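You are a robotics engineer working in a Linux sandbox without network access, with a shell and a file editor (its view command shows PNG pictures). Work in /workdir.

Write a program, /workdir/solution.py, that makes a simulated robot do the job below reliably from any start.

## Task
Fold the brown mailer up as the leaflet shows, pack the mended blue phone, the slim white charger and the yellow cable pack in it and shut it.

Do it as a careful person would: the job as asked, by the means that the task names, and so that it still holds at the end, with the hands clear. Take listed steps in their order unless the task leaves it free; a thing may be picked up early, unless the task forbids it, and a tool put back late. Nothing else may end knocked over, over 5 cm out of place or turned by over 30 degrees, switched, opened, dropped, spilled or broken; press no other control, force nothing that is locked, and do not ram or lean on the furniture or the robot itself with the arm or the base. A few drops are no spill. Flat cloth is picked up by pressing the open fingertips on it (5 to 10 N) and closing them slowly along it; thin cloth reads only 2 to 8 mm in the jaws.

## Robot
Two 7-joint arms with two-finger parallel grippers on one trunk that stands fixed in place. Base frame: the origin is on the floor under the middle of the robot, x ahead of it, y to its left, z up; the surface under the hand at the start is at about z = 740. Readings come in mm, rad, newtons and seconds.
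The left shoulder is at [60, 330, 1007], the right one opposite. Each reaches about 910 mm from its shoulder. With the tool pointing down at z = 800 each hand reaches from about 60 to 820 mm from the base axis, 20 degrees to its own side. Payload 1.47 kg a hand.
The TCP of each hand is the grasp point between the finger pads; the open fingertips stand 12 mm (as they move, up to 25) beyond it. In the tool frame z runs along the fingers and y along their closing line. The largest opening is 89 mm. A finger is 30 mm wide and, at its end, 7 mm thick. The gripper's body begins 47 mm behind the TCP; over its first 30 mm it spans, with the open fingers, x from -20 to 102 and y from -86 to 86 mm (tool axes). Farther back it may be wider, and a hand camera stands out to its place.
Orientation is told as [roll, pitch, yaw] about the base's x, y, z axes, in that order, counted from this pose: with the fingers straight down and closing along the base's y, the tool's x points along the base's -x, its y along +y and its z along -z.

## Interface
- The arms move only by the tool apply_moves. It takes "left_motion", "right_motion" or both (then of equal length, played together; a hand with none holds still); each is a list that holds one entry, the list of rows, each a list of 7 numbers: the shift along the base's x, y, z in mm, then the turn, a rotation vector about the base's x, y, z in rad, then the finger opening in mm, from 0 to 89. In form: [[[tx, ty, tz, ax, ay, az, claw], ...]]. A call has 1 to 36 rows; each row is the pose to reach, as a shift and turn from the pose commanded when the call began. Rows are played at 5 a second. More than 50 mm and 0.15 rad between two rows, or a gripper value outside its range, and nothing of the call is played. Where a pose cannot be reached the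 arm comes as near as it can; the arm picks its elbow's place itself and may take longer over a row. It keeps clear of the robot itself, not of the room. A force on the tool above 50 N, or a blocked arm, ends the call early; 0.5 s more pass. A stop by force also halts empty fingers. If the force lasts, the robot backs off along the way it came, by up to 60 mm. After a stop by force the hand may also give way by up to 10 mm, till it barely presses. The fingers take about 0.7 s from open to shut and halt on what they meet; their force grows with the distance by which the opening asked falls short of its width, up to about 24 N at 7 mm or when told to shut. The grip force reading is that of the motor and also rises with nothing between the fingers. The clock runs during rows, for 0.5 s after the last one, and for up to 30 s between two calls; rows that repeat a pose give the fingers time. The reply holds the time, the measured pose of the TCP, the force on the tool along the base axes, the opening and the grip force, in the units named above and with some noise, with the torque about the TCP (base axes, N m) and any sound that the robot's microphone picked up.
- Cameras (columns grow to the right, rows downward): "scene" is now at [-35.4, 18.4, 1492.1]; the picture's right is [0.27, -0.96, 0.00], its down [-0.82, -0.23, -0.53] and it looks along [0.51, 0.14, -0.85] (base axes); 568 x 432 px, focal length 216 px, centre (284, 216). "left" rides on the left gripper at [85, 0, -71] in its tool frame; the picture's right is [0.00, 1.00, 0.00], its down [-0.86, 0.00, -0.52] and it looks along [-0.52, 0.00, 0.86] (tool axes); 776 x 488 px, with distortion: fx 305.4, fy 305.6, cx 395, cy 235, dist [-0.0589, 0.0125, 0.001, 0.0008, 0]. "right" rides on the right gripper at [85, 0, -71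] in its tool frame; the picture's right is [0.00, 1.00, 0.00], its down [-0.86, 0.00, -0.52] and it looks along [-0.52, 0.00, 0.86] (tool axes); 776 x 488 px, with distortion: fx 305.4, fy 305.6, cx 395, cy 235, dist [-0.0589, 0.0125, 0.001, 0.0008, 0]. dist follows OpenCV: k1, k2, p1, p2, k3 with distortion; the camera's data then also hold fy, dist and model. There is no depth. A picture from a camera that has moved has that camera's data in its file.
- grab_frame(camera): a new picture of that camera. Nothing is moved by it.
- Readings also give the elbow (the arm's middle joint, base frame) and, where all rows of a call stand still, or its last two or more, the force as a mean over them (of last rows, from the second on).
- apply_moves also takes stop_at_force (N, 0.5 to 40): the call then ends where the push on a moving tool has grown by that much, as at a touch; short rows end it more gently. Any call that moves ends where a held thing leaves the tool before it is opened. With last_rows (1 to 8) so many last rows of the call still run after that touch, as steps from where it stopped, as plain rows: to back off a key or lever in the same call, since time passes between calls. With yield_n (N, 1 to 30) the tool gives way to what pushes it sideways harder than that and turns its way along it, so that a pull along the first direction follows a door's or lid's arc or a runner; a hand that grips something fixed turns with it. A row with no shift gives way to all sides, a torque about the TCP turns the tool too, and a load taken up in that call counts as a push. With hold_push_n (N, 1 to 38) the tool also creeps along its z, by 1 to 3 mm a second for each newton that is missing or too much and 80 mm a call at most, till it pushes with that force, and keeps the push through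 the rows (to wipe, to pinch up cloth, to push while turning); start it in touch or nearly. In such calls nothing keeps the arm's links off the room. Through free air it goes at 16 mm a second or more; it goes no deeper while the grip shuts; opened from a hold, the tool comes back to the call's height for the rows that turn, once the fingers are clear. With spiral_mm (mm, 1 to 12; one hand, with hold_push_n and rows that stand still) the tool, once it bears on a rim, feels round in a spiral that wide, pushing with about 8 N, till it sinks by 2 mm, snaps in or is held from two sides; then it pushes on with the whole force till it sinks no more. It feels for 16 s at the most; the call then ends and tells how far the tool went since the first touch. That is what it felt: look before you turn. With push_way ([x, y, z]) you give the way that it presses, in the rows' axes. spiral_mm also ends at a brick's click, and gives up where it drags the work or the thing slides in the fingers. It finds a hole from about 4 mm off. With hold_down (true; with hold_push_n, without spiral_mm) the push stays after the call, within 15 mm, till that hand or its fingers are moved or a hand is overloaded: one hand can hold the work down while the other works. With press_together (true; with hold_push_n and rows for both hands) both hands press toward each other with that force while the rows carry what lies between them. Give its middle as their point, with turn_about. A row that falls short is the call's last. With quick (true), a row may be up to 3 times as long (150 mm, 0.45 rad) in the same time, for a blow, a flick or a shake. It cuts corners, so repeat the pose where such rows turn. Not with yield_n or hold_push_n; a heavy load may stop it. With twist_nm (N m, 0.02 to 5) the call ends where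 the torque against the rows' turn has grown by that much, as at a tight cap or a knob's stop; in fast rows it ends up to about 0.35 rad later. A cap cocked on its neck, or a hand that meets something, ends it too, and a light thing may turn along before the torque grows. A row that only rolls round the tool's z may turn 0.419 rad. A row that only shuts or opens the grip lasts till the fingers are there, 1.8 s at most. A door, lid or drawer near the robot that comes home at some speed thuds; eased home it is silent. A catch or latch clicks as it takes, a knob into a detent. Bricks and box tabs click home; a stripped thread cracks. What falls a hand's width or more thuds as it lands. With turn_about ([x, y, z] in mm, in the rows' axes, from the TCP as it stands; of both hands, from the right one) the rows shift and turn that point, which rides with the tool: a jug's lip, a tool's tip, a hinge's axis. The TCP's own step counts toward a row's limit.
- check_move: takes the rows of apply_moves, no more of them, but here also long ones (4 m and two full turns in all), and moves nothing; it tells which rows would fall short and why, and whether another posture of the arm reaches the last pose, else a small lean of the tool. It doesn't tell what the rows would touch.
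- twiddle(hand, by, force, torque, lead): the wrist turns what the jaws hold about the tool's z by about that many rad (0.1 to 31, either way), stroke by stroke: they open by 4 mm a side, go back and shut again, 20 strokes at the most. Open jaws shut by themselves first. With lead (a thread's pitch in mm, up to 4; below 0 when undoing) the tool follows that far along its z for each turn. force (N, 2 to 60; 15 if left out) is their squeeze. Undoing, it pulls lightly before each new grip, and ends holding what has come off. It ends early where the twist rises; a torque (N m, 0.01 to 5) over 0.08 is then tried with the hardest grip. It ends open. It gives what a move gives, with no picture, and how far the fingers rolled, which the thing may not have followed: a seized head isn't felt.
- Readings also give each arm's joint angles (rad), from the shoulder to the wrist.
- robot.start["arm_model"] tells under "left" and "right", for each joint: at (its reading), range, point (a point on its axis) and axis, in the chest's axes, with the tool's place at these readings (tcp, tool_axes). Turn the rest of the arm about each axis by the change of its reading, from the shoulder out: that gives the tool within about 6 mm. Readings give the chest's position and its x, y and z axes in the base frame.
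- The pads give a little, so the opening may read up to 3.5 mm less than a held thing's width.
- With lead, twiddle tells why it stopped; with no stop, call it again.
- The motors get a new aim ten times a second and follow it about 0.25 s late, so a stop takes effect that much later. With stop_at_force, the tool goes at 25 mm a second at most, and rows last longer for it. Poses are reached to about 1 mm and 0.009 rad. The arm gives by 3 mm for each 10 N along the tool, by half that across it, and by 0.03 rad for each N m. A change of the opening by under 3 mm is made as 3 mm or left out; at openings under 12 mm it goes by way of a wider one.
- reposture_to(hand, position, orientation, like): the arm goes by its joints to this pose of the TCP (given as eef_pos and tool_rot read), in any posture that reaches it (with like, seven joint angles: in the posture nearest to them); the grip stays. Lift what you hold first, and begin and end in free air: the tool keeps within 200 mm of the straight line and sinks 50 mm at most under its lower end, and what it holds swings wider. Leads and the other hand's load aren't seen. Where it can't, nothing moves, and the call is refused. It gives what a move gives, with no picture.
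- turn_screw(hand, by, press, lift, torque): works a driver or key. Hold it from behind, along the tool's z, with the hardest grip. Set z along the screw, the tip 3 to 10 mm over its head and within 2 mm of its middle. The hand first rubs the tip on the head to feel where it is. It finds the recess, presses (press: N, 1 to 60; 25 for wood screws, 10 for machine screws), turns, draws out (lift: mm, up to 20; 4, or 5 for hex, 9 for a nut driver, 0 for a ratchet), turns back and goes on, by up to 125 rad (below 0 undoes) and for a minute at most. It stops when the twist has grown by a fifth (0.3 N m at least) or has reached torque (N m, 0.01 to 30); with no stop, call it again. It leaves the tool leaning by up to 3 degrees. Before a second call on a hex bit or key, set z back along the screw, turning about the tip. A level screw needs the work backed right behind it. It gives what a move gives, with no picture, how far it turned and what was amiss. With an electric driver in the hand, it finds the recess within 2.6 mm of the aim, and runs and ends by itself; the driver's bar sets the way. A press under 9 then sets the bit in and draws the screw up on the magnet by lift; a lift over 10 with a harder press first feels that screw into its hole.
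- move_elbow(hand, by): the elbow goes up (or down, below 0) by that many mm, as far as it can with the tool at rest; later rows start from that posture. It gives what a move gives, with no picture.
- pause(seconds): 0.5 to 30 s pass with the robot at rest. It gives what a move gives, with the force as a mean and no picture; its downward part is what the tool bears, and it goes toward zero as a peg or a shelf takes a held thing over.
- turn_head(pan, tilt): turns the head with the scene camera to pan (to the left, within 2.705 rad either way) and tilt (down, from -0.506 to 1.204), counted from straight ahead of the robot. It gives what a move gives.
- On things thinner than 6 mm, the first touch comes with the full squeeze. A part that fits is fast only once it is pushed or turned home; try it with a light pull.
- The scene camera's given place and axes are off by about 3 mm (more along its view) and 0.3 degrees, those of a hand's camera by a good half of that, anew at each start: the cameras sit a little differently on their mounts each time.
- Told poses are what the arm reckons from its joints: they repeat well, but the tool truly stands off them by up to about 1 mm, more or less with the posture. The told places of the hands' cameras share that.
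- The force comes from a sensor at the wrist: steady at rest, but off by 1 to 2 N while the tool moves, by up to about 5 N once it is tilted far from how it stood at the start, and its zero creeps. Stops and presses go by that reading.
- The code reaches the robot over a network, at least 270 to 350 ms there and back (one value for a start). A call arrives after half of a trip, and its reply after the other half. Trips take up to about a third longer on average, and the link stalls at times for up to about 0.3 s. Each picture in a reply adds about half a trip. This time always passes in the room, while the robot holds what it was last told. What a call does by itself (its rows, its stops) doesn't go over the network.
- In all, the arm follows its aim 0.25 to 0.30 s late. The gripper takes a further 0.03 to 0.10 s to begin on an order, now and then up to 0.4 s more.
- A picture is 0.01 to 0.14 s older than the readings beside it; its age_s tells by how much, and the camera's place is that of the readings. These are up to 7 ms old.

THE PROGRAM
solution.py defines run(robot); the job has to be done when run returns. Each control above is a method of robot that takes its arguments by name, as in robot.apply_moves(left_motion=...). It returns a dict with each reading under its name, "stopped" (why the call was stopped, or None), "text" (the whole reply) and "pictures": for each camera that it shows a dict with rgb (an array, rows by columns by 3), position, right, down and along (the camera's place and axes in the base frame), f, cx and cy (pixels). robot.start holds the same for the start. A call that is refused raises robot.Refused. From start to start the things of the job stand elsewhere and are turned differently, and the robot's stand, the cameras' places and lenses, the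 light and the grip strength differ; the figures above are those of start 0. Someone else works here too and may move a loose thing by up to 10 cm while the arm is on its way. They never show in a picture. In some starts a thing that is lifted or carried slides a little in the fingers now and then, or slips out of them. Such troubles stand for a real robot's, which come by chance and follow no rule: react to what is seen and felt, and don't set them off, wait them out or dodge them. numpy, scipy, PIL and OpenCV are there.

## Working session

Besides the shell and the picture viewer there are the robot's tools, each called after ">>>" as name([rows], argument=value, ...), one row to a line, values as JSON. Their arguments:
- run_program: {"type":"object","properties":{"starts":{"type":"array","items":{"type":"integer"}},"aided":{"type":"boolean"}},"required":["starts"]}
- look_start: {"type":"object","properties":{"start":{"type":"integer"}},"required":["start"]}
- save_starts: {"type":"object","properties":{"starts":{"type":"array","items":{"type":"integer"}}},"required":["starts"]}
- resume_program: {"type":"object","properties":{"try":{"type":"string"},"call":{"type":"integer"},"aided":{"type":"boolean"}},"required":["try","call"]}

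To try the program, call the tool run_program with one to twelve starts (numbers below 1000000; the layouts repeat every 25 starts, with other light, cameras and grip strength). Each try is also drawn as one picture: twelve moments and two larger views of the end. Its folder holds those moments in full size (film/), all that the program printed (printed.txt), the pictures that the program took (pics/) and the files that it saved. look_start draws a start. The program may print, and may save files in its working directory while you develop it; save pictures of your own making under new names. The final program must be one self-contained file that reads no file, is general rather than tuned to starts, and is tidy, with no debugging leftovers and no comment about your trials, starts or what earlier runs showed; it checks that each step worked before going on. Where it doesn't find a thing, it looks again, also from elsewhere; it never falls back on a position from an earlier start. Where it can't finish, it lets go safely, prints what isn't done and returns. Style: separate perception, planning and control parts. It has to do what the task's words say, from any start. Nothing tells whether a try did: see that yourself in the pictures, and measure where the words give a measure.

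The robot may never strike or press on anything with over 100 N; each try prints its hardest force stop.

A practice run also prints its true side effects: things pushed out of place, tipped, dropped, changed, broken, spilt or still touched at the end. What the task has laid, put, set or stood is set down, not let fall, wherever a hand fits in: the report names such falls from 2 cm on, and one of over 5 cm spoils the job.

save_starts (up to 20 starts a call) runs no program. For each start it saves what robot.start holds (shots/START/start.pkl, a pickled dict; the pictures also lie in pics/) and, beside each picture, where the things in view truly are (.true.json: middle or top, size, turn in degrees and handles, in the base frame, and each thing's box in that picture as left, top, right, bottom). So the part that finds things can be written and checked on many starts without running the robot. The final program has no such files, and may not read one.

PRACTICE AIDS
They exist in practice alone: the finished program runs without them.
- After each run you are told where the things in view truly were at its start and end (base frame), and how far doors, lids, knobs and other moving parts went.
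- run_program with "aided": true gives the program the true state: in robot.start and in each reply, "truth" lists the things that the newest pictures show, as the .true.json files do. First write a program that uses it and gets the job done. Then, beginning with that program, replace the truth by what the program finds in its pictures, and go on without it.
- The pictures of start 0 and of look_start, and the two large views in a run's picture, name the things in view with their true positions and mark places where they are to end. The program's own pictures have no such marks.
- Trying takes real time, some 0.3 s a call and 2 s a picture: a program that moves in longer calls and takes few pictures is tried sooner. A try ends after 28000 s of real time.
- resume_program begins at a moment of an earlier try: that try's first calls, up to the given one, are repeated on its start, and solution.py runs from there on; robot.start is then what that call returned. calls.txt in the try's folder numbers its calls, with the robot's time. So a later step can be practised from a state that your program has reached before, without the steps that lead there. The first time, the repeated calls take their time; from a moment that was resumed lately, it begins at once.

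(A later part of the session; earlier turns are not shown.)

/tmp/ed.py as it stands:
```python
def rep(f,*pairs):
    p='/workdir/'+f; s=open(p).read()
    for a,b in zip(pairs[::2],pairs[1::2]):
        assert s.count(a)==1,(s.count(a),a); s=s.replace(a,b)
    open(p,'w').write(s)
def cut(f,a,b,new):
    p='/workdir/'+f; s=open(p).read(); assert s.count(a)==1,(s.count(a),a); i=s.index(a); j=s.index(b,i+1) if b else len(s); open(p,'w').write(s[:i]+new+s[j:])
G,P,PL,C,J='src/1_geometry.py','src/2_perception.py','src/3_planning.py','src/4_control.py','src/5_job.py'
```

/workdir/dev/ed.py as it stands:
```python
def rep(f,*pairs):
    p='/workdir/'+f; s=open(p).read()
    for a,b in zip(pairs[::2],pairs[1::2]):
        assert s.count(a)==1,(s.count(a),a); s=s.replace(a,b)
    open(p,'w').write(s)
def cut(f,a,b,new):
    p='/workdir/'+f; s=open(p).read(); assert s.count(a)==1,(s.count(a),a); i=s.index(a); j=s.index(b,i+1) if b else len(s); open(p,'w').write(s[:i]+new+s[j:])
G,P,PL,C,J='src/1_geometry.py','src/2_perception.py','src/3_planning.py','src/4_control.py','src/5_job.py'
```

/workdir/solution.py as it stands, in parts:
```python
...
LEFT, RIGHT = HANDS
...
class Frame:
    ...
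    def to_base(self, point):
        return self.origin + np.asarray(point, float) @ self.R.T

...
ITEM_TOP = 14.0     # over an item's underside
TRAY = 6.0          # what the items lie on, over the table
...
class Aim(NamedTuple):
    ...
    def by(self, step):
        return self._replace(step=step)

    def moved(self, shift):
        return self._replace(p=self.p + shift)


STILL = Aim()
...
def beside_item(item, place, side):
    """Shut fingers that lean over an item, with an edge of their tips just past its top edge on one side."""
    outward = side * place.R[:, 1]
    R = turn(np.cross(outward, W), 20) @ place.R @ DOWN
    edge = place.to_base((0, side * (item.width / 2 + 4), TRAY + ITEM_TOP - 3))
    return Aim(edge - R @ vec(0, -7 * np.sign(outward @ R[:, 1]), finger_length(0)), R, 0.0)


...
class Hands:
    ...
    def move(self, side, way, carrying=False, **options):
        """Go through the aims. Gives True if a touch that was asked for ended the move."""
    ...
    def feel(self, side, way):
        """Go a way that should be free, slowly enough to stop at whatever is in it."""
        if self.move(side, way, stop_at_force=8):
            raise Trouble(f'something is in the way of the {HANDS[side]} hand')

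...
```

```bash
cd /workdir; cat src/5_job.py
```

```text
# ======================================================================== the job

TRIES = 5
SIDE_SHAPES = {'flat': (0, 0, 0), 'pried': (0, 8, 9), 'raised': (50, 12, 9), 'topped': (50, 52, 10),
               'latched': (89.6, 82, 98)}


def side_shape(side, name):
    return {f'{HANDS[side]} {part}': angle for part, angle in zip(('wall', 'rim', 'inner wall'), SIDE_SHAPES[name])}


class Job:
    def __init__(self, robot):
        self.robot, self.hands = robot, Hands(robot)
        self.cameras = {name: Camera() for name in ('scene', *HANDS.values())}
        self.box = {}           # the mailer's place and the angles of its folds
        self.items = {}         # where each item was last seen
        self.holding = None     # the hold that pins the mailer down
        self.carried = None     # the item in the right hand
        self.bench = None       # where both hands reach the mailer well

    @property
    def frame(self):
        return Frame(*(self.box[name] for name in POSE))

    @property
    def plan(self):
        return Plan(self.frame)

    def steps(self):
        yield 'find the mailer', self.survey
        yield 'raise the back wall', self.raise_back_wall
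        yield 'crease the back wall', self.crease_back_wall
        yield 'draw the mailer between the hands', self.draw_by_lid
        yield 'raise the front wall', self.raise_front_wall
        yield 'crease the front wall', self.crease_front_wall
        yield 'fold the left ears in', lambda: self.fold_ears(LEFT, HOLD_NEAR_SIDE)
        yield 'fold the right ears in', lambda: self.fold_ears(RIGHT, HOLD_FLOOR[LEFT])
        yield 'roll the right side in', lambda: self.roll_side(RIGHT)
        yield 'roll the left side in', lambda: self.roll_side(LEFT)
        for item in ITEMS:
            yield f'pack the {item.name}', lambda item=item: self.pack(item)
        yield 'fold the right wing', lambda: self.fold_wing(RIGHT)
        yield 'fold the left wing', lambda: self.fold_wing(LEFT)
        yield 'fold the tuck flap', self.fold_flap
        yield 'shut the lid', self.shut_lid

    def run(self):
        steps = list(self.steps())
        for index, (name, action) in enumerate(steps):
            if not self.attempt(name, action):
                self.give_up()
                print('Not done:', ', '.join(name for name, _ in steps[index:]))
                return
        print('The mailer is packed and shut.')

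    def attempt(self, name, action):
        for _ in range(TRIES):
            try:
                action()
                return True
            except (Trouble, self.robot.Refused) as trouble:
                print(f'Could not {name}: {trouble}')
                self.back_off()
        return False

    # ---- coming and going

    def lookout(self, side, **spot):
        """Once the mailer has all its walls, the camera looks at it more from the side, between open fingers."""
        yaw = 270 if side == LEFT else 90 if self.hands.reading(side, 'joint angles')[6] > 0.8 else 0
        if self.box['left wall'] < 80:
            return self.plan.lookout(self.hands.arms[side], yaw, **spot)._replace(gap=None)
        return self.plan.lookout(self.hands.arms[side], 270 if side == LEFT else 90, lean=20, **spot)._replace(gap=89.0)

    def rise(self, side, **spot):
        """Take a hand to the place of its lookout, as it is turned."""
        lookout = self.lookout(side, **spot)
        if length(lookout.p - self.hands.aims[side].p) > 12:
            self.hands.go_freely(side, lookout.p)
        return lookout

    def to_lookout(self, side, **spot):
        hands, lookout = self.hands, self.rise(side, **spot)
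        tilt, roll = np.split(rotvec(lookout.R.T @ hands.aims[side].R), [2])
        if length(tilt) > 0.2 or length(roll) > 0.4:
            hands.reposture(side, lookout)
        if lookout.gap and hands.aims[side].gap < lookout.gap - 5:
            hands.set_gap(side, lookout.gap)

    def enter(self, side, way, work=(), by_joints=False):
        """Turn a hand at its lookout, with its arm ready for the work, and take it down a way."""
        above = Aim(self.rise(side).p, way[0].R)
        self.hands.reposture(side, way[0] if by_joints else above, [*way, *work])
        self.hands.move(side, way)

    def hold(self, hold, fold=None):
        """Pin the mailer down with one hand, while the other one's camera sees that it is where it was."""
        hands, watcher = self.hands, -hold.side
        if hold != self.holding or hands.force(hold.side)[2] < 0.6 * hold.force:
            self.release()
            self.observe(watcher, fold)
            way, touch = self.plan.hold(hold)
            self.enter(hold.side, way, [touch], hold.by_joints)
            self.confirm(watcher)
            hands.pin(hold.side, touch, hold.force)
            self.holding = hold
        self.confirm(watcher, fold)

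    def release(self):
        if self.holding:
            hold, self.holding = self.holding, None
            self.hands.unpin(hold.side)
            self.hands.move(hold.side, self.plan.hold(hold)[0][::-1])
            if hold.by_joints:
                self.hands.reposture(hold.side, self.plan.lookout(self.hands.arms[hold.side], 0))
            self.rise(hold.side)

    def back_off(self):
        """Take the hands off the work after a trouble."""
        for side in sorted(HANDS, key=lambda side: bool(self.holding) and self.holding.side == side):
            try:
                if self.holding and self.holding.side == side:
                    self.release()
                elif self.hands.aims[side].p[2] < TABLE + 270:
                    self.withdraw(side)
            except (Trouble, self.robot.Refused) as trouble:
                print(f'While backing off: {trouble}')

    def withdraw(self, side):
        hands = self.hands
        if hands.aims[side].gap < hands.gap(side) - 1.5 and not (self.carried and side == RIGHT):
            hands.set_gap(side, hands.gap(side) + 16)
        hands.shift(side, -hands.aims[side].R[:, 2] * 60, 15)
        hands.shift(side, W * max(0, TABLE + 270 - hands.aims[side].p[2]), 30)

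    def give_up(self):
        """Set down what is carried."""
        if self.carried:
            try:
                aim = around_item(self.carried, self.items[self.carried], TRAY + GRIP_HEIGHT)._replace(gap=None)
                self.hands.move(RIGHT, [aim.moved(W * 250), aim.moved(W * 50)])
                self.set_down(aim)
            except (Trouble, self.robot.Refused) as trouble:
                print(f'While setting the {self.carried.name} down: {trouble}')

    # ---- looking

    def view(self, name):
        return View(self.hands.picture(name), self.cameras[name])

    def survey(self):
        """Find the flat mailer and the items, and learn from the mailer how the hands' cameras sit."""
        hands = self.hands
        pictures = {name: hands.picture(name) for name in self.cameras} if self.box else self.robot.start['pictures']
        first = {name: View(picture, self.cameras[name]) for name, picture in pictures.items()}
        self.box = {**dict.fromkeys(PANELS, 0.0), **search(first.values(), dict(x=480.0, y=150.0, yaw=0.0), 250, 60)}
        views = []
        for side, yaw, u, v in ((LEFT, 270, -30, 180), (RIGHT, 270, 0, 190), (RIGHT, 0, -30, 180),
                                (RIGHT, 90, -30, 180), (LEFT, 90, 60, 70)):
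            hands.reposture(side, self.plan.lookout(hands.arms[side], yaw, u, v))
            if hands.aims[side].gap:
                hands.set_gap(side, 0)
            self.cameras[HANDS[side]].mount = np.zeros(6)
            views.append(self.view(HANDS[side]))
        self.to_lookout(LEFT)
        self.box, share = fit(views, search(views, self.box, 100, 20), calibrate=True)
        if share < 0.7:
            raise Trouble('the flat mailer is not seen')
        for item in ITEMS:
            self.items[item] = find_item([first['scene'], views[1]], item, self.frame.to_base((60, -380, 0)), 280)
        clear_of_items = [place.y + 355 for place in self.items.values() if place and place.y < 0]
        self.bench = Frame(max(484.0, self.box['x'] - 76), max([290.0] + clear_of_items), 4.0)

    def observe(self, side, fold=None, shapes=({},), wide=False, **spot):
        """Measure the mailer's place from a hand's lookout, with one fold's angle or the best of some shapes.

        If that fails, or if a `wide` look is asked for, all cameras look.
        """
        if fold:
            shapes = [{fold: float(angle)} for angle in range(0, 97, 6)]
        free = (fold or 'lid',) if fold in (None, 'lid', 'back wall') else (fold, 'lid')
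        for wider in (False, True)[wide:]:
            if wider:
                self.release()
                self.to_lookout(-side)
            self.to_lookout(side, **spot)
            views = [self.view(name) for name in (HANDS.values() if wider else [HANDS[side]])]
            start = search(views + [self.view('scene')], self.box, 200, 40) if wider else self.box
            box, share = measure(views, start, shapes, free)
            if share > GOOD_SHARE:
                self.box = box
                return
        raise Trouble('the mailer is not seen as it should be')

    def confirm(self, side, fold=None, **options):
        frame, holding = self.frame, self.holding
        self.observe(side, fold, **options)
        if frame.offset(self.frame) > 8 or holding != self.holding:
            raise Trouble('the mailer has moved')

    def expect(self, side, fold, least):
        self.observe(side, fold)
        if self.box[fold] < least:
            raise Trouble(f'the {fold} stands at {self.box[fold]:.0f} degrees')

    # ---- moving the mailer

    def draw_by_lid(self):
        """Slide the mailer to the bench by its upright lid, unless it is there."""
        if self.frame.offset(self.bench) < 25:
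            return
        hands = self.hands
        self.release()
        self.observe(LEFT)
        way, grip = self.plan.flap_grip(self.box['back wall'] + 0.7 * self.box['lid'])
        self.to_lookout(RIGHT)
        self.enter(LEFT, way[:2])
        self.confirm(RIGHT)
        self.rise(RIGHT, v=260)
        hands.move(LEFT, way[2:] + [grip, STILL, STILL])
        if not 1.5 < hands.gap(LEFT) < 6:
            raise Trouble('the lid is not in the jaws')
        hands.move(LEFT, self.plan.drag(hands.aims[LEFT], self.bench))
        self.arrive(LEFT, 70, 55)

    def draw_by_wall(self):
        """Slide the mailer to the bench by its finished right side, unless it is there."""
        if self.frame.offset(self.bench) < 25:
            return
        hands = self.hands
        self.release()
        self.observe(LEFT)
        self.enter(RIGHT, [self.plan.astride(RIGHT, 100, 32)])
        self.confirm(LEFT)
        if hands.move(RIGHT, [self.plan.astride(RIGHT, 30, 32).by(5)], stop_at_force=6):
            raise Trouble('the fingers met the rim')
        hands.set_gap(RIGHT, 0)
        if not 6 < hands.gap(RIGHT) < 13:
            raise Trouble('the side wall is not in the jaws')
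        hands.move(RIGHT, self.plan.drag(hands.aims[RIGHT], self.bench))
        self.arrive(RIGHT, 32, 80)

    def arrive(self, side, gap, lift):
        self.box.update(x=self.bench.x, y=self.bench.y, yaw=self.bench.yaw)
        self.hands.set_gap(side, gap)
        self.hands.shift(side, W * lift, 20)
        self.rise(side)
        self.observe(LEFT)
        if self.frame.offset(self.bench) >= 25:
            raise Trouble('the mailer did not come along')

    # ---- folding

    def raise_wall(self, wall, hold, runs, falls_to, over):
        self.hold(hold, wall)
        angle = self.box[wall]
        if angle < 32:
            pry, lift = runs(self.plan, max(angle, falls_to))
            self.enter(LEFT, [pry.start.moved(pry.outward * 10 + W * 130)], over(self.plan))
            if angle < 0.7 * falls_to:
                self.hands.pry(LEFT, pry)
            self.hands.lift(LEFT, lift)
            self.hands.move(LEFT, over(self.plan))
            self.expect(LEFT, wall, 32)

    def raise_back_wall(self):
        self.raise_wall('back wall', HOLD_UNDER_LID, Plan.back_wall_runs, 8, Plan.back_wall_over)

    def raise_front_wall(self):
        self.draw_by_lid()
        self.raise_wall('front wall', HOLD_MIDDLE, Plan.front_wall_runs, 16, Plan.front_wall_over)

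    def crease_wall(self, wall, hold, path, outward, force):
        """Bend a wall so far over that it springs back to upright."""
        self.hold(hold, wall)
        there, away = path(self.plan, self.box[wall])
        self.enter(LEFT, there)
        self.hands.push(LEFT, force, self.frame.R @ (-0.5 * outward - 0.87 * W), 16)
        self.hands.wait(8)
        self.hands.move(LEFT, away)
        self.box.update({f'{name} {wall.split()[0]} ear': -12.0 for name in HANDS.values()})
        self.expect(LEFT, wall, 79)

    def crease_back_wall(self):
        self.crease_wall('back wall', HOLD_FAR_SIDE, Plan.back_wall_crease, U, 16)

    def crease_front_wall(self):
        self.draw_by_lid()
        self.crease_wall('front wall', HOLD_NEAR_SIDE, Plan.front_wall_crease, -U, 18)

    def fold_ears(self, side, hold):
        self.draw_by_lid()
        self.hold(hold)
        ears = [f'{HANDS[side]} {wall} ear' for wall in ('front', 'back')]
        for end in (-1, 1):
            there, away = self.plan.ear(side, end)
            if end < 0:
                self.enter(side, there[:1], there)
            self.hands.move(side, there[1:])
            self.hands.wait(4)
            self.hands.move(side, away)
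        self.box.update({'front wall': 81.0, 'back wall': 80.0, **dict.fromkeys(ears, 90.0)})
        self.observe(side, shapes=[dict(zip(ears, angles)) for angles in itertools.product((90.0, -12.0), repeat=2)])
        if min(self.box[ear] for ear in ears) < 90:
            raise Trouble('an ear still stands out')

    def roll_side(self, side):
        """Raise a side wall, and roll its inner wall over the ears until the tabs latch in the floor."""
        hands, wall = self.hands, f'{HANDS[side]} wall'
        shapes = [side_shape(side, name) for name in SIDE_SHAPES]
        (self.draw_by_lid if side == RIGHT else self.draw_by_wall)()
        self.hold(HOLD_FLOOR[-side])
        if side == RIGHT:
            self.enter(side, self.plan.walls_upright(side))
            self.box.update({'front wall': 88.0, 'back wall': 88.0})
        self.observe(side, shapes=shapes)
        plan = self.plan
        if self.box[wall] < 30:
            self.raise_side(side)
        else:
            self.enter(side, [plan.pad(side, 230, 160, 0, 30)], plan.side_roll(side))
        self.box.update(side_shape(side, 'topped'))
        there, presses, away = plan.side_top(side)
        hands.move(side, there)
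        hands.move(side, [hands.preloaded(side, aim, W * force).by(2) for aim, force in presses] + [STILL] * 6)
        hands.move(side, away)
        latched = self.latch(side)
        self.observe(side, shapes=shapes)
        if not latched or self.box[wall] < 80:
            raise Trouble('the tabs did not latch')
        self.bench = Frame(480.0, 175.0, -24.0)

    def raise_side(self, side):
        hands, plan = self.hands, self.plan
        pry, lift = plan.side_runs(side, 16)
        self.enter(side, [pry.start.moved(pry.outward * 10 + W * 100)], plan.side_roll(side))
        hands.pry(side, pry)
        hands.lift(side, lift)
        hands.move(side, plan.side_grip(side))
        if not 1.5 < hands.gap(side) < 6:
            raise Trouble('the inner wall is not in the jaws')
        depth = 22.0
        for angles in ((10, 20, 30), (40, 50, 60), (70, 80, 86)):
            hands.move(side, [plan.side_raised(side, angle, depth).by(6) for angle in angles])
            if angles[-1] > 50:
                depth += np.clip((-hands.force(side) @ hands.aims[side].R[:, 2] - 2) * 0.4, -3, 3)
        hands.wait(3)
        self.box.update(side_shape(side, 'raised'))
        hands.move(side, [plan.side_raised(side, angle, depth).by(12) for angle in (76, 66, 56, 50)]
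                   + [Aim(gap=40), STILL, plan.pad(side, 200, 130, 40, 32).by(12)])

    def latch(self, side):
        hands, plan = self.hands, self.plan
        hands.clicked = False
        hands.move(side, plan.side_roll(side))
        home = plan.astride(side, 25, 0)
        for force in (18, 26, 34, 42):
            hands.move(side, [hands.preloaded(side, home, W * force).by(2)] + [STILL] * 3)
            if hands.clicked:
                break
        hands.move(side, [home.moved(W).by(3)])
        hands.set_gap(side, 30)
        hands.move(side, [plan.astride(side, 100, 30), plan.pad(side, 190, 150, 30, 0)])
        return hands.clicked

    # ---- packing

    def pack(self, item):
        self.release()
        if not self.carried:
            self.draw_by_wall()
            self.observe(LEFT, v=230)
            place = self.locate(item)
            if self.is_inside(place):
                return
            self.pick(item, place)
        self.put(item)

    def is_inside(self, place):
        u, v, _ = self.frame.to_local(place.origin)
        return abs(u) < 45 and abs(v) < 75

    def locate(self, item):
        """Look for an item from above: where it was last seen, then from higher up and from elsewhere."""
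        hands, last = self.hands, self.items.get(item)
        spots = [last.origin + W * height for height in (200, 300) if last]
        spots += [self.frame.to_base((u, v, 300)) for u, v in ((0, -200), (150, -380), (-50, -380), (-30, -60))]
        for spot in spots:
            hands.shift(RIGHT, W * max(0, TABLE + 220 - hands.aims[RIGHT].p[2]))
            hands.reposture(RIGHT, overhead(hands.arms[RIGHT], spot, 100, 89))
            hands.move(RIGHT, [Aim(gap=89)])
            place = find_item([self.view('right')], item, spot, 0.7 * (spot[2] - TABLE))
            if place:
                self.items[item] = self.plan.turned_for_grip(place)
                return self.items[item]
        raise Trouble(f'the {item.name} is not seen')

    def close_in(self, item, place, height):
        """Come down over an item and see that it is still there. Gives its place and the view."""
        self.hands.feel(RIGHT, [around_item(item, place, height)])
        view = self.view('right')
        seen = find_item([view], item, place.origin, 24)
        if not seen or length(seen.origin - place.origin) > 12:
            raise Trouble(f'the {item.name} has moved')
        self.items[item] = Frame(seen.x, seen.y, place.yaw + wrap(seen.yaw - place.yaw, 180))
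        return self.items[item], view

    def pick(self, item, place):
        hands = self.hands
        if place.yaw < 50:
            hands.reposture(RIGHT, around_item(item, place, 260))
        place, view = self.close_in(item, place, 130)
        left, right = room_beside(view, item, place)
        if min(left, right) < FINGER_ROOM and abs(left - right) > 8:
            self.slide(item, place, (left - right) / 2)
            raise Trouble(f'the {item.name} had to be slid clear first')
        place, _ = self.close_in(item, place, 50)
        if hands.touch(RIGHT, around_item(item, place, TRAY - 2), 12) > 6:
            raise Trouble(f'a finger met something on its way around the {item.name}')
        hands.shift(RIGHT, W * 6)
        hands.set_gap(RIGHT, 0)
        if abs(hands.gap(RIGHT) - item.width) > 5:
            raise Trouble(f'the {item.name} is not in the jaws')
        self.carried = item
        self.carry([hands.aims[RIGHT].moved(W * 100).by(25)])

    def slide(self, item, place, distance):
        """Push an item so far to its left, with a fingertip's edge in the gap on the other side."""
        hands, aim = self.hands, beside_item(item, place, -np.sign(distance))
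        hands.feel(RIGHT, [aim.moved(W * 60), STILL, STILL, aim.moved(W * 10)])
        hands.move(RIGHT, [aim.by(0.6)], stop_at_force=2)
        push = place.R[:, 1] * (distance + 3 * np.sign(distance))
        hands.move(RIGHT, [hands.aims[RIGHT].moved(W * 0.5 + push).by(3)], stop_at_force=12)
        hands.shift(RIGHT, W * 40 - push / 5, 15)

    def carry(self, way, **options):
        try:
            return self.hands.move(RIGHT, way, carrying=True, **options)
        finally:
            if self.hands.gap(RIGHT) < 10:
                x, y, _ = self.hands.pose(RIGHT).p
                self.items[self.carried], self.carried = Frame(x, y, 90.0), None
                raise Trouble('the item slipped out of the fingers')

    def put(self, item):
        hands = self.hands
        x, y, _ = -hands.aims[RIGHT].R[:, 0]
        self.carry(self.plan.to_box(item, 210 + wrap(math.degrees(math.atan2(y, x)) - 210)))
        self.carry(self.plan.into_box(item)[0][:1])
        self.confirm(LEFT, v=230)
        way, down = self.plan.into_box(item)
        self.carry(way)
        self.set_down(down)
        hands.move(RIGHT, [self.plan.tip((-27, item.place[1], 150), down.R, item.width + 9)])
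        self.items[item] = Frame(*down.p[:2], 90.0)
        place = find_item([self.view('right')], item, down.p, 40, item.place[2])
        hands.move(RIGHT, [self.plan.tip((-30, -200, 170), down.R, 89)])
        if not place or not self.is_inside(place):
            raise Trouble(f'the {item.name} is not seen in the mailer')

    def set_down(self, aim):
        if not self.carry([aim.moved(W * 4).by(4), aim.moved(-W * 24).by(1)], stop_at_force=3):
            raise Trouble('nothing bears the item')
        self.carried = None
        self.hands.set_gap(RIGHT, self.hands.gap(RIGHT) + 9)
        self.hands.shift(RIGHT, W * 25, 10)

    # ---- shutting

    def fold_wing(self, side):
        wing = f'{HANDS[side]} wing'
        self.draw_by_wall()
        self.hold(HOLD_RIM[-side])
        there, away = self.plan.wing(side)
        self.enter(side, there)
        self.hands.wait(3)
        self.hands.move(side, away)
        self.rise(side)
        self.release()
        self.expect(-side, wing, 72)

    def fold_flap(self):
        hands = self.hands
        self.draw_by_wall()
        self.hold(HOLD_RIM[RIGHT], 'flap')
        plan, start = self.plan, self.box['flap'] if self.box['flap'] > 25 else 0.0
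        over = [plan.flap_pinch(0, angle).by(8) for angle in np.linspace(start, 100, 11)[1:]]
        self.enter(LEFT, [plan.flap_pinch(0, start, 70, 90), plan.flap_pinch(0, start, 70).by(15)], over)
        hands.set_gap(LEFT, 0)
        if not 1.5 < hands.gap(LEFT) < 6:
            raise Trouble('the flap is not in the jaws')
        hands.move(LEFT, over + [STILL] * 3 + [plan.flap_pinch(0, angle).by(15) for angle in (85, 70, 55)])
        hands.set_gap(LEFT, 30)
        hands.move(LEFT, [plan.flap_pinch(0, 55, 30, 70).by(15)])
        self.expect(LEFT, 'flap', 38)

    def shut_lid(self):
        hands = self.hands
        self.draw_by_wall()
        self.hold(HOLD_RIM[RIGHT], 'lid')
        plan = self.plan
        tuck, rest = plan.lid_shut(np.clip(self.box['lid'] + self.box['back wall'] - 90, 0, 90))
        self.enter(LEFT, tuck)
        self.release()
        hands.move(LEFT, rest + [plan.over_lid(110).by(15), STILL, STILL, plan.over_lid(68).by(3)])
        hands.push(LEFT, 10, -W, 8)
        hands.wait(2)
        proud = (hands.pose(LEFT).p - plan.over_lid(65).p)[2]
        hands.unpin(LEFT)
        hands.move(LEFT, [plan.over_lid(150)])
        self.box.update(lid=91.0, flap=90.0)
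        hands.wait(5)
        shapes = [dict(lid=lid, flap=flap) for lid in range(90, -1, -10) for flap in (90, 45)]
        self.observe(LEFT, shapes=shapes, wide=True)
        if proud > 4 or self.box['lid'] < 84 or self.box['flap'] < 90:
            raise Trouble('the lid is not down with its flap tucked in')


def run(robot):
    Job(robot).run()
```

```bash
cd /workdir; cat src/1_geometry.py src/2_perception.py
```

```text
"""Fold the brown mailer, pack the phone, the charger and the cable pack in it, and shut it.

Parts: geometry, the mailer's model, perception, planning, control, the job.
Lengths are in mm, forces in N and angles in degrees (joint angles in rad).
The mailer's own axes are u (from the front wall to the lid), v (to its left) and w (up);
a `side` is +1 for its left and -1 for its right.
"""
import itertools
import math
from typing import NamedTuple

import cv2
import numpy as np
from scipy.spatial.transform import Rotation


class Trouble(Exception):
    """A step did not go as planned."""


# ======================================================================== geometry

TABLE = 740.0
U, V, W = np.eye(3)
DOWN = np.diag([-1.0, 1.0, -1.0])
HANDS = {1: 'left', -1: 'right'}
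LEFT, RIGHT = HANDS


def vec(*values):
    return np.array(values, float)


def sind(angle):
    return math.sin(math.radians(angle))


def cosd(angle):
    return math.cos(math.radians(angle))


def wrap(angle, period=360.0):
    return (angle + period / 2) % period - period / 2


def length(vector):
    return float(np.linalg.norm(vector))


def unit(vector):
    return np.asarray(vector, float) / length(vector)


def rotation(vector):
    """Matrix of a rotation vector (rad)."""
    return cv2.Rodrigues(np.array(vector, float))[0]


def turn(axis, angle):
    return rotation(axis * math.radians(angle))


def rotvec(matrix):
    return Rotation.from_matrix(matrix).as_rotvec()


class Frame:
    """The place of a thing that lies on the table."""

    def __init__(self, x, y, yaw):
        self.x, self.y, self.yaw = x, y, yaw
        self.origin, self.R = vec(x, y, TABLE), turn(W, yaw)

    def to_base(self, point):
        return self.origin + np.asarray(point, float) @ self.R.T

    def to_local(self, point):
        return (np.asarray(point, float) - self.origin) @ self.R

    def offset(self, other):
        """Largest shift of a point within 100 mm of the origin, from this place to the other."""
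        return length(other.origin - self.origin) + 100 * abs(math.radians(other.yaw - self.yaw))


# ======================================================================== the mailer's model

CARD = 3.0            # thickness
FLOOR_U = 61.5        # creases of the front and the back wall
FLOOR_V = 103.2       # creases of the side walls
WALL = 65.0           # height of the walls, from crease to crease
RIM_WIDTH = 6.9       # from a side's outer wall to its inner wall
LID = 119.6           # from the lid's crease to that of the tuck flap
LID_V = 92.0          # creases of the wings


class Panel(NamedTuple):
    parent: str
    crease: np.ndarray      # a point of its crease, in the flat blank
    axis: np.ndarray        # it folds up by a positive turn about this axis
    corners: np.ndarray


def blank_panels():
    """The panels of the flat blank by name, each after the one that it hangs on."""
    panels = {}

    def add(name, parent, crease, outward, corners):
        panels[name] = Panel(parent, vec(*crease, CARD / 2), np.cross(outward, W),
                             np.array([(u, v, CARD / 2) for u, v in corners], float))

    def both_v(half):
        return half + [(u, -v) for u, v in reversed(half)]

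    top = FLOOR_U + WALL
    add('floor', '', (0, 0), U, both_v([(-FLOOR_U, FLOOR_V), (FLOOR_U, FLOOR_V)]))
    add('front wall', 'floor', (-FLOOR_U, 0), -U,
        both_v([(-FLOOR_U, 100), (-top, 100), (-top, 11), (-top + 8, 7.5), (-top + 11, 1)]))
    add('back wall', 'floor', (FLOOR_U, 0), U, both_v([(FLOOR_U, 100), (top, 100)]))
    add('lid', 'back wall', (top, 0), U, both_v([(top, LID_V), (top + LID, LID_V)]))
    add('flap', 'lid', (top + LID, 0), U,
        both_v([(top + LID, 86.5), (284, 86.5), (294, 83.8), (301.3, 76.5), (304, 66.5)]))
    for side, name in HANDS.items():
        for end, wall in ((-1, 'front'), (1, 'back')):
            ear = ((65, 100), (65, 156.5), (108, 156.5), (122.5, 133), (124.5, 100))
            add(f'{name} {wall} ear', f'{wall} wall', (0, side * 100), side * V,
                [(end * u, side * v) for u, v in ear])
        parent, v = 'floor', FLOOR_V
        for part, width, near, far in (('wall', WALL, 62.5, 62.5), ('rim', RIM_WIDTH, 58, 58),
                                       ('inner wall', 62.4, 58, 56)):
            add(f'{name} {part}', parent, (0, side * v), side * V,
                [(-near, side * v), (-far, side * (v + width)), (far, side * (v + width)), (near, side * v)])
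            parent, v = f'{name} {part}', v + width
        wing = ((132, LID_V), (135, 108), (143, 123), (158, 137), (178, 147), (220, 147), (239, LID_V))
        add(f'{name} wing', 'lid', (0, side * LID_V), side * V, [(u, side * v) for u, v in wing])
    return panels


PANELS = blank_panels()


def folded_panels(state):
    """Corners and inner normal of each panel in the base frame. `state` gives x, y, yaw and fold angles."""
    frame = Frame(state['x'], state['y'], state['yaw'])
    placed, result = {'': (frame.R, frame.origin)}, []
    for name, panel in PANELS.items():
        R, origin = placed[panel.parent]
        if state.get(name):
            fold = turn(panel.axis, state[name])
            R, origin = R @ fold, origin + R @ (panel.crease - fold @ panel.crease)
        placed[name] = R, origin
        result.append((panel.corners @ R.T + origin, R[:, 2]))
    return result


# ======================================================================== perception

POSE = ('x', 'y', 'yaw')
GOOD_SHARE = 0.45       # of the mailer's outline that must match, though the hands hide some of it


class Camera:
    """What has been learnt about one camera: the error of its mount and the colour of the table in it."""

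    def __init__(self):
        self.mount = np.zeros(6)    # shift (mm) and turn (degrees) in the camera's own axes
        self.grey = None


class View:
    """A picture, with the means to project into it."""

    def __init__(self, picture, camera):
        self.camera = camera
        self.position = vec(*picture['position'])
        self.axes = np.array([picture[name] for name in ('right', 'down', 'along')], float)
        self.focal = vec(picture['f'], picture.get('fy') or picture['f'])
        self.centre = vec(picture['cx'], picture['cy'])
        self.dist = picture['dist'] if picture.get('dist') is not None else (0,) * 5
        rgb = cv2.GaussianBlur(np.asarray(picture['rgb'], np.float32)[..., :3], (0, 0), 0.7) + 4
        self.size = rgb.shape[:2]
        tint = np.log(np.dstack([rgb[..., 0] / rgb[..., 2], rgb[..., 1] / rgb[..., 2], rgb.max(axis=2)]))
        if camera.grey is None:
            camera.grey = self.table_tint(tint)
        self.red, self.green, self.light = np.moveaxis(tint - camera.grey, 2, 0)
        self.clear = self.light > -1.15
        self.brown = np.where(self.green > 0.9, 0, self.red).astype(np.float32)
        hue = self.green / np.maximum(self.red, 0.05)
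        card = np.clip((self.brown - 0.33) / 0.1, -1, 1)
        self.card = (np.where((hue > 0.8) & (card > 0), -card, card) * self.clear)[::2, ::2].astype(np.float32)

    def table_tint(self, tint):
        """The commonest light, nearly grey colour where the table may be."""
        x, y = np.meshgrid(np.arange(330, 800, 6), np.arange(-300, 650, 6))
        pixels = self.project(np.stack([x.ravel(), y.ravel(), np.full(x.size, TABLE)], 1))
        column, row = pixels[self.holds(pixels)].astype(int).T
        samples = tint[row, column]
        samples = samples[samples[:, 2] > np.percentile(samples[:, 2], 70) - 0.5]
        counts, edges = np.histogram(samples[:, 0], np.arange(-0.4, 0.45, 0.02))
        mode = edges[np.argmax(np.convolve(counts, [1, 2, 3, 2, 1], 'same'))] + 0.01
        return np.median(samples[abs(samples[:, 0] - mode) < 0.05], axis=0).astype(np.float32)

    def project(self, points):
        mount = self.camera.mount
        local = ((points - self.position) @ self.axes.T - mount[:3]) @ rotation(np.radians(mount[3:]))
        x, y = (local[:, :2] / np.maximum(local[:, 2:], 5)).T
        k1, k2, p1, p2, k3 = self.dist
        r2 = np.minimum(x * x + y * y, 3)
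        radial = 1 + r2 * (k1 + r2 * (k2 + r2 * k3))
        near = r2 < 3
        bent = np.stack([x * radial + near * (2 * p1 * x * y + p2 * (r2 + 2 * x * x)),
                         y * radial + near * (2 * p2 * x * y + p1 * (r2 + 2 * y * y))], 1)
        return bent * self.focal + self.centre

    def holds(self, pixels, margin=2):
        return np.all((pixels >= margin) & (pixels < vec(*self.size[::-1]) - 1 - margin), axis=-1)

    @staticmethod
    def sample(image, pixels):
        maps = pixels.reshape(len(pixels), -1, 2).astype(np.float32)
        values = cv2.remap(image.astype(np.float32), maps, None, cv2.INTER_LINEAR, borderMode=cv2.BORDER_REPLICATE)
        return values.reshape(pixels.shape[:-1])

    def silhouette(self, panels, scale=1.0):
        """Mask of the mailer's panels in the picture."""
        mask = np.zeros([math.ceil(n * scale) for n in self.size], np.uint8)
        rings = []
        for corners, normal in panels:
            face = corners + normal * np.sign((self.position - corners[0]) @ normal) * CARD / 2
            rings.append(np.stack([face, (face + np.roll(face, -1, 0)) / 2], 1).reshape(-1, 3))
        pixels = np.int32(self.project(np.concatenate(rings)) * scale * 8)
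        for ring in np.split(pixels, np.cumsum([len(ring) for ring in rings])[:-1]):
            cv2.fillPoly(mask, [ring], 1, shift=3)
        return mask


def agreement(views, state):
    """Card-coloured pixels under the mailer's silhouette, less the pixels of other colours."""
    panels = folded_panels(state)
    return sum(cv2.mean(view.card * view.silhouette(panels, 0.5))[0] for view in views)


def best_of(views, state, **choices):
    """The state that agrees best with the views, of all combinations of the given values."""
    states = [{**state, **dict(zip(choices, values))} for values in itertools.product(*choices.values())]
    return max(states, key=lambda candidate: agreement(views, candidate))


def climb(views, state, names, step):
    """Improve the named values one at a time, in ever smaller steps."""
    while step > 1.5:
        before = state
        for name in names:
            size = step / 3 if name == 'yaw' else step
            state = best_of(views, state, **{name: [state[name], state[name] - size, state[name] + size]})
        if state == before:
            step /= 2
    return state


def search(views, state, reach, swing):
    """The mailer's rough place, within `reach` mm and `swing` degrees of the given one."""
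    shifts = np.linspace(-reach, reach, 2 * math.ceil(reach / 50) + 1)
    turns = np.linspace(-swing, swing, 2 * math.ceil(swing / 20) + 1)
    starts = [best_of(views, {**state, 'yaw': state['yaw'] + t}, x=state['x'] + shifts, y=state['y'] + shifts)
              for t in turns]
    return max((climb(views, start, POSE, 24) for start in starts), key=lambda found: agreement(views, found))


class Outline:
    """The points of the mailer's silhouette in one view, and where the picture shows the card's edge there."""

    def __init__(self, view, state, reach):
        self.view, self.spots = view, []
        panels = folded_panels(state)
        for index, (corners, normal) in enumerate(panels):
            face = np.sign((view.position - corners[0]) @ normal) * CARD / 2
            for a in range(len(corners)):
                b = (a + 1) % len(corners)
                count = round(length(corners[b] - corners[a]) / 7)
                self.spots += [(index, a, b, (k + 0.5) / count, face) for k in range(count)]
        first = np.cumsum([0] + [len(corners) for corners, _ in panels])
        self.spots = np.array([(i, first[i] + a, first[i] + b, t, face) for i, a, b, t, face in self.spots])
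        pixels = self.pixels(panels)
        along = self.pixels(panels, 0.01) - pixels
        normals = along[:, ::-1] * (1, -1) / np.maximum(np.linalg.norm(along, axis=1, keepdims=True), 1e-9)
        mask = view.silhouette(panels)
        ahead, behind = (view.sample(mask, pixels[:, None] + way * normals[:, None] * vec(3, 5)[:, None]).mean(1)
                         for way in (1, -1))
        normals *= np.where(ahead > behind, -1, 1)[:, None]
        keep = (abs(ahead - behind) > 0.9) & view.holds(pixels, 6)
        self.spots, pixels, self.normals = self.spots[keep], pixels[keep], normals[keep]
        self.targets, self.found, self.visible = self.find_edges(pixels, reach)

    def pixels(self, panels, shift=0.0):
        corners = np.concatenate([corners for corners, _ in panels])
        normals = np.array([normal for _, normal in panels])
        index, a, b = self.spots[:, :3].astype(int).T
        t, face = self.spots[:, 3:4] + shift, self.spots[:, 4:]
        return self.view.project(corners[a] * (1 - t) + corners[b] * t + normals[index] * face)

    def find_edges(self, pixels, reach):
        if not len(pixels):
            return pixels, np.zeros(0, bool), np.zeros(0, bool)
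        offsets = np.arange(-reach - 4, reach + 4.1, 0.5)
        line = pixels[:, None] + self.normals[:, None] * offsets[:, None]
        brown = self.view.sample(self.view.brown, line)
        clear = (self.view.sample(self.view.clear, line) > 0.5) & self.view.holds(line)
        inside, outside = brown[:, :-16] / 2 + brown[:, 4:-12] / 2, brown[:, 12:-4] / 2 + brown[:, 16:] / 2
        usable = clear[:, :-16] & clear[:, 16:] & clear[:, 13:-3]
        slope = (brown[:, 6:-10] - brown[:, 10:-6]) * (usable & (inside > 0.33) & (inside - outside > 0.2))
        peak = np.argmax(slope * (1 - 0.4 * abs(offsets[8:-8]) / reach), axis=1)
        rows = np.arange(len(pixels))
        window = brown[rows[:, None], peak[:, None] + np.arange(2, 15)]
        high, low = inside[rows, peak], outside[rows, peak]
        share = np.clip((window - low[:, None]) / np.maximum(high - low, 0.1)[:, None], 0, 1)
        edge = offsets[peak + 8] + 0.5 * (share.sum(1) - 6.5)
        return pixels + self.normals * edge[:, None], slope[rows, peak] > 0.05, usable[:, usable.shape[1] // 2]

    def misses(self, panels):
        """Distances in pixels from the silhouette to the edges found."""
        return np.sum((self.pixels(panels) - self.targets) * self.normals, axis=1)[self.found]


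def fit(views, state, names=POSE, calibrate=False):
    """Draw the silhouette onto the card's edges. Gives the state and the share of the outline that matches."""
    cameras = list({id(view.camera): view.camera for view in views}.values()) if calibrate else []
    guess = np.concatenate([[state[name] for name in names], [0]] + [camera.mount for camera in cameras])
    spread = np.concatenate([[15] * len(names), [0.3]] + [[1.5] * 3 + [0.15] * 3] * len(cameras))
    values = guess.copy()

    def apply(values):
        for camera, mount in zip(cameras, values[len(names) + 1:].reshape(-1, 6)):
            camera.mount = mount
        return {**state, **dict(zip(names, map(float, values)))}

    def misses(values):
        panels = folded_panels(apply(values))
        return np.concatenate([outline.misses(panels) for outline in outlines]) + values[len(names)]

    for reach in (14, 8, 5, 4):
        outlines = [Outline(view, apply(values), reach) for view in views]
        for _ in range(3):
            now = misses(values)
            slopes = np.stack([(misses(values + 0.01 * e) - now) / 0.01 for e in np.eye(len(values))], 1)
            weighted = slopes.T / (1 + (now / (reach / 5)) ** 2) ** 2 / 4
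            values = values - np.linalg.solve(weighted @ slopes + np.diag(spread ** -2.0),
                                              weighted @ now + (values - guess) / spread ** 2)
    matches = np.sum(abs(misses(values)) < 1.6)
    return apply(values), matches / max(40, sum(outline.visible.sum() for outline in outlines))


def measure(views, state, shapes, free):
    """The mailer's place, even if it has been moved, with the best of some shapes and the `free` angles fitted."""
    def refined(start):
        start = max(({**start, **shape} for shape in shapes), key=lambda shaped: agreement(views, shaped))
        return fit(views, start, POSE + free)
    near = refined(state)
    far = refined(search(views, near[0] if near[1] > GOOD_SHARE else state, 100, 20))
    return far if far[1] > near[1] + 0.05 else near


class Item(NamedTuple):
    name: str
    colour: str
    plain: float            # how plainly its outline must show
    width: float
    length: float
    off_middle: float       # how far toward the hand's camera it is gripped
    place: tuple            # u and v of the grip in the mailer, and w of the item's underside
    yaw: float              # of the tool that sets it down, in the mailer's axes


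ITEMS = (Item('charger', 'white', 0.62, 50, 60, 0, (-14, -27, 3), 360),
         Item('cable pack', 'yellow', 0.4, 40, 90, 10, (-14, 37, 3), 360),
         Item('phone', 'blue', 0.4, 54, 120, 0, (-12, 0, 20), 270))
ITEM_TOP = 14.0     # over an item's underside
TRAY = 6.0          # what the items lie on, over the table


def likeness(view, colour):
    """How much each pixel is like a colour (a difference of 1 is plain to see), and where it may be that colour."""
    if colour == 'blue':
        return -view.red / 0.3, (view.red < -0.25) & (view.light > -2)
    if colour == 'yellow':
        return view.green / 0.6, view.green > 0.7
    return (view.light - np.maximum(view.red, 0)) / 0.2, (abs(view.red) < 0.3) & (view.light > -0.9)


def match_item(view, item, near, reach, height):
    """How plainly the item's colour ends on all four of its sides at best, and its place (x, y, yaw) there."""
    like, possible = likeness(view, item.colour)
    half_length, half_width = round(item.length / 4), round(item.width / 4)
    margin = half_length + 4
    steps = 2.0 * np.arange(-(reach // 2) - margin, reach // 2 + margin + 1)
    grid = np.dstack([*np.meshgrid(steps, steps), np.full((len(steps),) * 2, height)])

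    def edges(points):
        pixels = view.project(points.reshape(-1, 3)).reshape(*grid.shape[:2], 2)
        level, allowed = view.sample(like, pixels), view.sample(possible, pixels) * view.holds(pixels)
        for axis, out, along in ((1, half_length, half_width), (0, half_width, half_length)):
            for way in (1, -1):
                step = np.maximum(np.roll(level, way, axis) - np.roll(level, -2 * way, axis), 0)
                edge = cv2.blur(np.tanh(step) * np.roll(allowed, way, axis), (1, 2 * along - 5)[::2 * axis - 1])
                yield np.roll(edge, -way * out, axis)

    def match(yaw):
        points = Frame(*near[:2], yaw).to_base(grid)
        sides = np.maximum(list(edges(points + W * ITEM_TOP)), 0.9 * np.array(list(edges(points + W * 2))))
        scores = (sides.min(axis=0) + sides.mean(axis=0))[margin:-margin, margin:-margin] / 2
        _, score, _, (column, row) = cv2.minMaxLoc(cv2.blur(scores, (3, 3)) + scores)
        return score / 2, *points[row + margin, column + margin, :2], yaw

    rough = max(match(yaw) for yaw in range(-90, 90, 10))[3]
    return max(match(rough + step) for step in np.arange(-7.5, 8, 1.5))


def find_item(views, item, near, reach, height=TRAY):
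    """The item's place (its length along the frame's x) within `reach` of a point, or None."""
    score, *place = max(match_item(view, item, near, reach, height) for view in views)
    return Frame(*place) if score > item.plain else None


def room_beside(view, item, place):
    """The free room to the left and to the right of an item, up to 50 mm."""
    along, away = np.meshgrid(np.arange(-28, 29, 2.0), np.arange(6, 50, 1.0))
    rooms = []
    for side in HANDS:
        points = np.dstack([along, side * (item.width / 2 + away), np.full_like(along, TRAY + ITEM_TOP)])
        pixels = view.project(place.to_base(points).reshape(-1, 3)).reshape(*along.shape, 2)
        taken = (abs(view.sample(view.red, pixels)) > 0.4) | (view.sample(view.light, pixels) < -1.0)
        rooms.append(float(away[0, 0] + np.argmax(np.append(taken.mean(axis=1) > 0.12, True))))
    return rooms
```

```bash
cd /workdir; cat src/4_control.py; cat dev/x_drop.py; cat mk
```

```text
# ======================================================================== control

class Hands:
    """Moves the two hands, and keeps track of the poses commanded."""

    def __init__(self, robot):
        self.robot, self.reply, self.clicked = robot, robot.start, False
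        self.arms = {side: Arm(robot.start, side) for side in HANDS}
        self.aims = {side: self.pose(side)._replace(gap=min(89.0, self.gap(side))) for side in HANDS}

    # ---- readings

    def reading(self, side, name):
        return np.array(self.reply[f'{HANDS[side]}_{name}'], float)

    def pose(self, side):
        R = Rotation.from_euler('xyz', self.reading(side, 'tool_rot')).as_matrix() @ DOWN
        return Aim(self.reading(side, 'eef_pos'), R)

    def force(self, side):
        return self.reading(side, 'contact_force')

    def gap(self, side):
        return float(self.reading(side, 'finger_gap'))

    def picture(self, camera):
        return self.robot.grab_frame(camera=camera)['pictures'][camera]

    def wait(self, seconds):
        self.reply = self.robot.pause(seconds=seconds)

    def preloaded(self, side, aim, force, point=None):
        point = aim.p + 22 * aim.R[:, 2] if point is None else point
        return self.arms[side].preloaded(self.reading(side, 'joint angles'), aim, force, point)

    # ---- rows

    def rows(self, side, way):
        last, rows = self.aims[side], []
        for aim in way:
            p, R, gap = (old if new is None else new for new, old in zip(aim[:3], last))
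            spin = rotvec(R @ last.R.T)
            count = max(1, math.ceil(max(length(p - last.p) / (aim.step or 45), length(spin) / 0.14)))
            rows += [Aim(last.p + k * (p - last.p), rotation(k * spin) @ last.R, last.gap + k * (gap - last.gap))
                     for k in np.arange(1, count + 1) / count]
            last = rows[-1]
        return rows

    def move(self, side, way, carrying=False, **options):
        """Go through the aims. Gives True if a touch that was asked for ended the move."""
        rows = self.rows(side, way)
        while rows:
            start, part = self.aims[side], rows[:36]
            part = part[:1] + list(itertools.takewhile(lambda row: length(rotvec(row.R @ start.R.T)) < 2.9, part[1:]))
            motion = [[*map(float, row.p - start.p), *map(float, rotvec(row.R @ start.R.T)),
                       float(np.clip(row.gap, 0, 89))] for row in part]
            self.reply = self.robot.apply_moves(**{f'{HANDS[side]}_motion': [motion]}, **options)
            text, stopped = self.reply['text'], self.reply['stopped'] or ''
            self.clicked |= 'click' in text
            self.aims[side] = self.commanded(side, [start] + part, stopped, options)
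            if 'as was asked' in stopped:
                return True
            if 'held thing left' in stopped and not carrying:
                rows = self.rows(side, rows[int(stopped.split()[3]):])
            elif stopped or 'out of reach' in text:
                self.aims[side] = self.pose(side)._replace(gap=self.aims[side].gap)
                raise Trouble(f'the {HANDS[side]} hand did not get there: {stopped or "out of reach"}')
            else:
                rows = rows[len(part):]
        return False

    def commanded(self, side, rows, stopped, options):
        """The pose that stands commanded after a call with these rows."""
        now = self.pose(side)
        if "row's line" in stopped:
            nearest = []
            for a, b in zip(rows, rows[1:]):
                line = b.p - a.p
                k = np.clip((now.p - a.p) @ line / max(line @ line, 1e-9), -20 if a is rows[0] else 0, 1)
                nearest.append(Aim(a.p + k * line, rotation(max(k, 0) * rotvec(b.R @ a.R.T)) @ a.R, b.gap))
            return min(nearest, key=lambda aim: length(aim.p - now.p))
        last = rows[-1]
        if stopped:
            return now._replace(gap=last.gap)
        if 'hold_push_n' in options:
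            return last._replace(p=self.preloaded(side, last._replace(p=now.p), self.force(side)).p)
        drift = now.p - last.p
        if length(self.force(side)) < 2.5 and length(drift) > 1:
            return last.moved(drift - 0.5 * unit(drift))
        return last

    def feel(self, side, way):
        """Go a way that should be free, slowly enough to stop at whatever is in it."""
        if self.move(side, way, stop_at_force=8):
            raise Trouble(f'something is in the way of the {HANDS[side]} hand')

    def shift(self, side, shift, step=45):
        self.move(side, [self.aims[side].moved(shift).by(step)])

    def set_gap(self, side, gap):
        self.move(side, [Aim(gap=gap), STILL, STILL])

    def go_freely(self, side, p):
        """Go to a place in free air, rolling the tool if its last joint would run out."""
        aim = Aim(p, self.aims[side].R)
        self.move(side, [self.arms[side].eased(aim, self.reading(side, 'joint angles'))[0]])

    def reposture(self, side, aim, work=()):
        """Go to a pose in free air by the joints, into a posture that suits the poses of the work ahead."""
        aim, joints = self.arms[side].eased(aim, self.arms[side].posture(aim, work))
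        orientation = Rotation.from_matrix(aim.R @ DOWN.T).as_euler('xyz')
        try:
            self.reply = self.robot.reposture_to(
                hand=HANDS[side], position=list(map(float, aim.p)), orientation=list(map(float, orientation)),
                like=list(map(float, joints)))
        except self.robot.Refused:
            self.feel(side, [Aim(aim.p, aim.R)])
        arrived = length(self.pose(side).p - aim.p) < 3
        self.aims[side] = (Aim(aim.p, aim.R) if arrived else self.pose(side))._replace(gap=self.aims[side].gap)

    # ---- moves in touch

    def touch(self, side, aim, below, force=3.0):
        """Feel down for a surface that should be met at `aim`. Gives how much higher it was met."""
        way = [aim.moved(W * 3).by(4), aim.moved(-W * below).by(0.8)]
        if not self.move(side, way, stop_at_force=force):
            raise Trouble(f'the {HANDS[side]} hand felt nothing under it')
        return self.pose(side).p[2] - aim.p[2]

    def push(self, side, force, way, rows, **options):
        self.move(side, [STILL] * rows, hold_push_n=force, push_way=list(map(float, way)), **options)

    def pin(self, side, aim, force):
        """Press down at a pose and keep pressing."""
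        if self.touch(side, aim, 6) > 7:
            raise Trouble(f'something is in the way of the {HANDS[side]} hand')
        self.move(side, [self.preloaded(side, self.aims[side], W * force).by(3)])
        self.push(side, force, -W, 3, hold_down=True)

    def unpin(self, side):
        p = self.pose(side).p
        self.move(side, [Aim(p, step=4), Aim(p + W * 12, step=6)])

    def follow(self, side, strokes):
        """Carry an edge along by friction, pushing on it all the way."""
        for stroke in strokes:
            start = self.aims[side]
            self.move(side, [start.moved(shift) for shift in stroke.shifts],
                      hold_push_n=float(stroke.force), push_way=list(map(float, stroke.way)))
            if (self.aims[side].p - start.p - stroke.shifts[-1]) @ stroke.way > (24 if stroke is strokes[0] else 16):
                raise Trouble('the edge slipped off the finger')

    def pry(self, side, run):
        """Lift an edge that lies on the table, and let it fall back."""
        beside = run.start.moved(run.outward * 10)
        self.move(side, [beside.moved(W * 60), beside.moved(W * 15)])
        if self.touch(side, beside, 5) > 5:
            raise Trouble('something lies beside the edge')
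        self.shift(side, -W * 2.5)
        near = run.start.moved(run.outward * 3 + W * (self.pose(side).p[2] - run.start.p[2]))
        loaded = self.preloaded(side, near, run.outward * run.strokes[0].force + W * 1.5)
        self.move(side, [near.moved(W * min(loaded.p[2] - near.p[2], -0.5)).by(2)])
        self.follow(side, run.strokes)
        self.shift(side, run.outward * 25 + W * 8, 8)

    def lift(self, side, run):
        """Lift an edge that stands off the table."""
        low = run.start.moved(-W * 10.5)
        self.move(side, [low.moved(run.outward * 12 + W * 40), low.moved(run.outward * 12).by(20),
                         low.moved(run.outward * 2).by(4)])
        self.follow(side, run.strokes)
_carry=Job.carry
def carry(self,way,**o):
    if self.carried.name in DROP:
        rows=self.hands.rows(RIGHT,way); lim=DROP[self.carried.name]
        vs=[self.frame.to_local(r.p)[1] for r in rows]
        if vs[-1]>lim:
            k=[v>lim for v in vs].index(True); a=rows[k-1] if k else self.hands.aims[RIGHT]; va=self.frame.to_local(a.p)[1]
            f=np.clip((lim-va)/max(vs[k]-va,1e-6),0,1)
            self.hands.move(RIGHT,rows[:k]+[Aim(a.p+f*(rows[k].p-a.p),rows[k].R),STILL,STILL])
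            del DROP[self.carried.name]; log('DROP',self.carried.name)
            self.hands.set_gap(RIGHT,self.hands.gap(RIGHT)+6); self.hands.set_gap(RIGHT,0); way=[STILL]
    return _carry(self,way,**o)
Job.carry=carry
#!/bin/bash
# mk final | mk [python settings]
cd /workdir
if [ "$1" = final ]; then cat src/*.py > solution.py; else
(cat src/*.py dev/dbg.py; echo "RESCUE=True; STOP_AT=None; RESUME=None"; echo "$1") > solution.py; fi
python3 -m py_compile solution.py; python3 -m pyflakes solution.py 2>/dev/null | head
```

```bash
cd /workdir; cat > /tmp/e.py <<'EOF'
from ed import *
rep(J, """        hands.feel(RIGHT, [aim.moved(W * 60), STILL, STILL, aim.moved(W * 10)])
        hands.move(RIGHT, [aim.by(0.6)], stop_at_force=2)
""", """        above = aim.moved(W * 16)
        hands.feel(RIGHT, [above.moved(-aim.R[:, 2] * 70), STILL, STILL, above])
        hands.move(RIGHT, [aim.by(0.6)], stop_at_force=2)
""")
rep(PL, """    edge = place.to_base((0, side * (item.width / 2 + 4), TRAY + ITEM_TOP - 3))
""", """    edge = place.to_base((0, side * (item.width / 2 + 4), ITEM_TOP - 3))
""")
EOF
./py /tmp/e.py; ./mk "RESCUE=False; RESUME=['/workdir/runs/067_start28/state_259.pkl']; DROP={'charger':-150,'cable pack':-140,'phone':-30}
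$(cat dev/x_drop.py)"; tail -n 20 solution.py | head -n 8
```

```text
        steps=list(j.steps()); k=[n for n,_ in steps].index(saved['name']); j.steps=lambda:steps[k:]
    try: j.run()
    except SystemExit: pass
    except Exception: log(traceback.format_exc()); print(traceback.format_exc()[-600:])
    log('END',j.hands.reply['t'],' '.join('%s=%.0f'%kv for kv in D.ang.items()))
RESCUE=True; STOP_AT=None; RESUME=None
RESCUE=False; RESUME=['/workdir/runs/067_start28/state_259.pkl']; DROP={'charger':-150,'cable pack':-140,'phone':-30}
_carry=Job.carry
```

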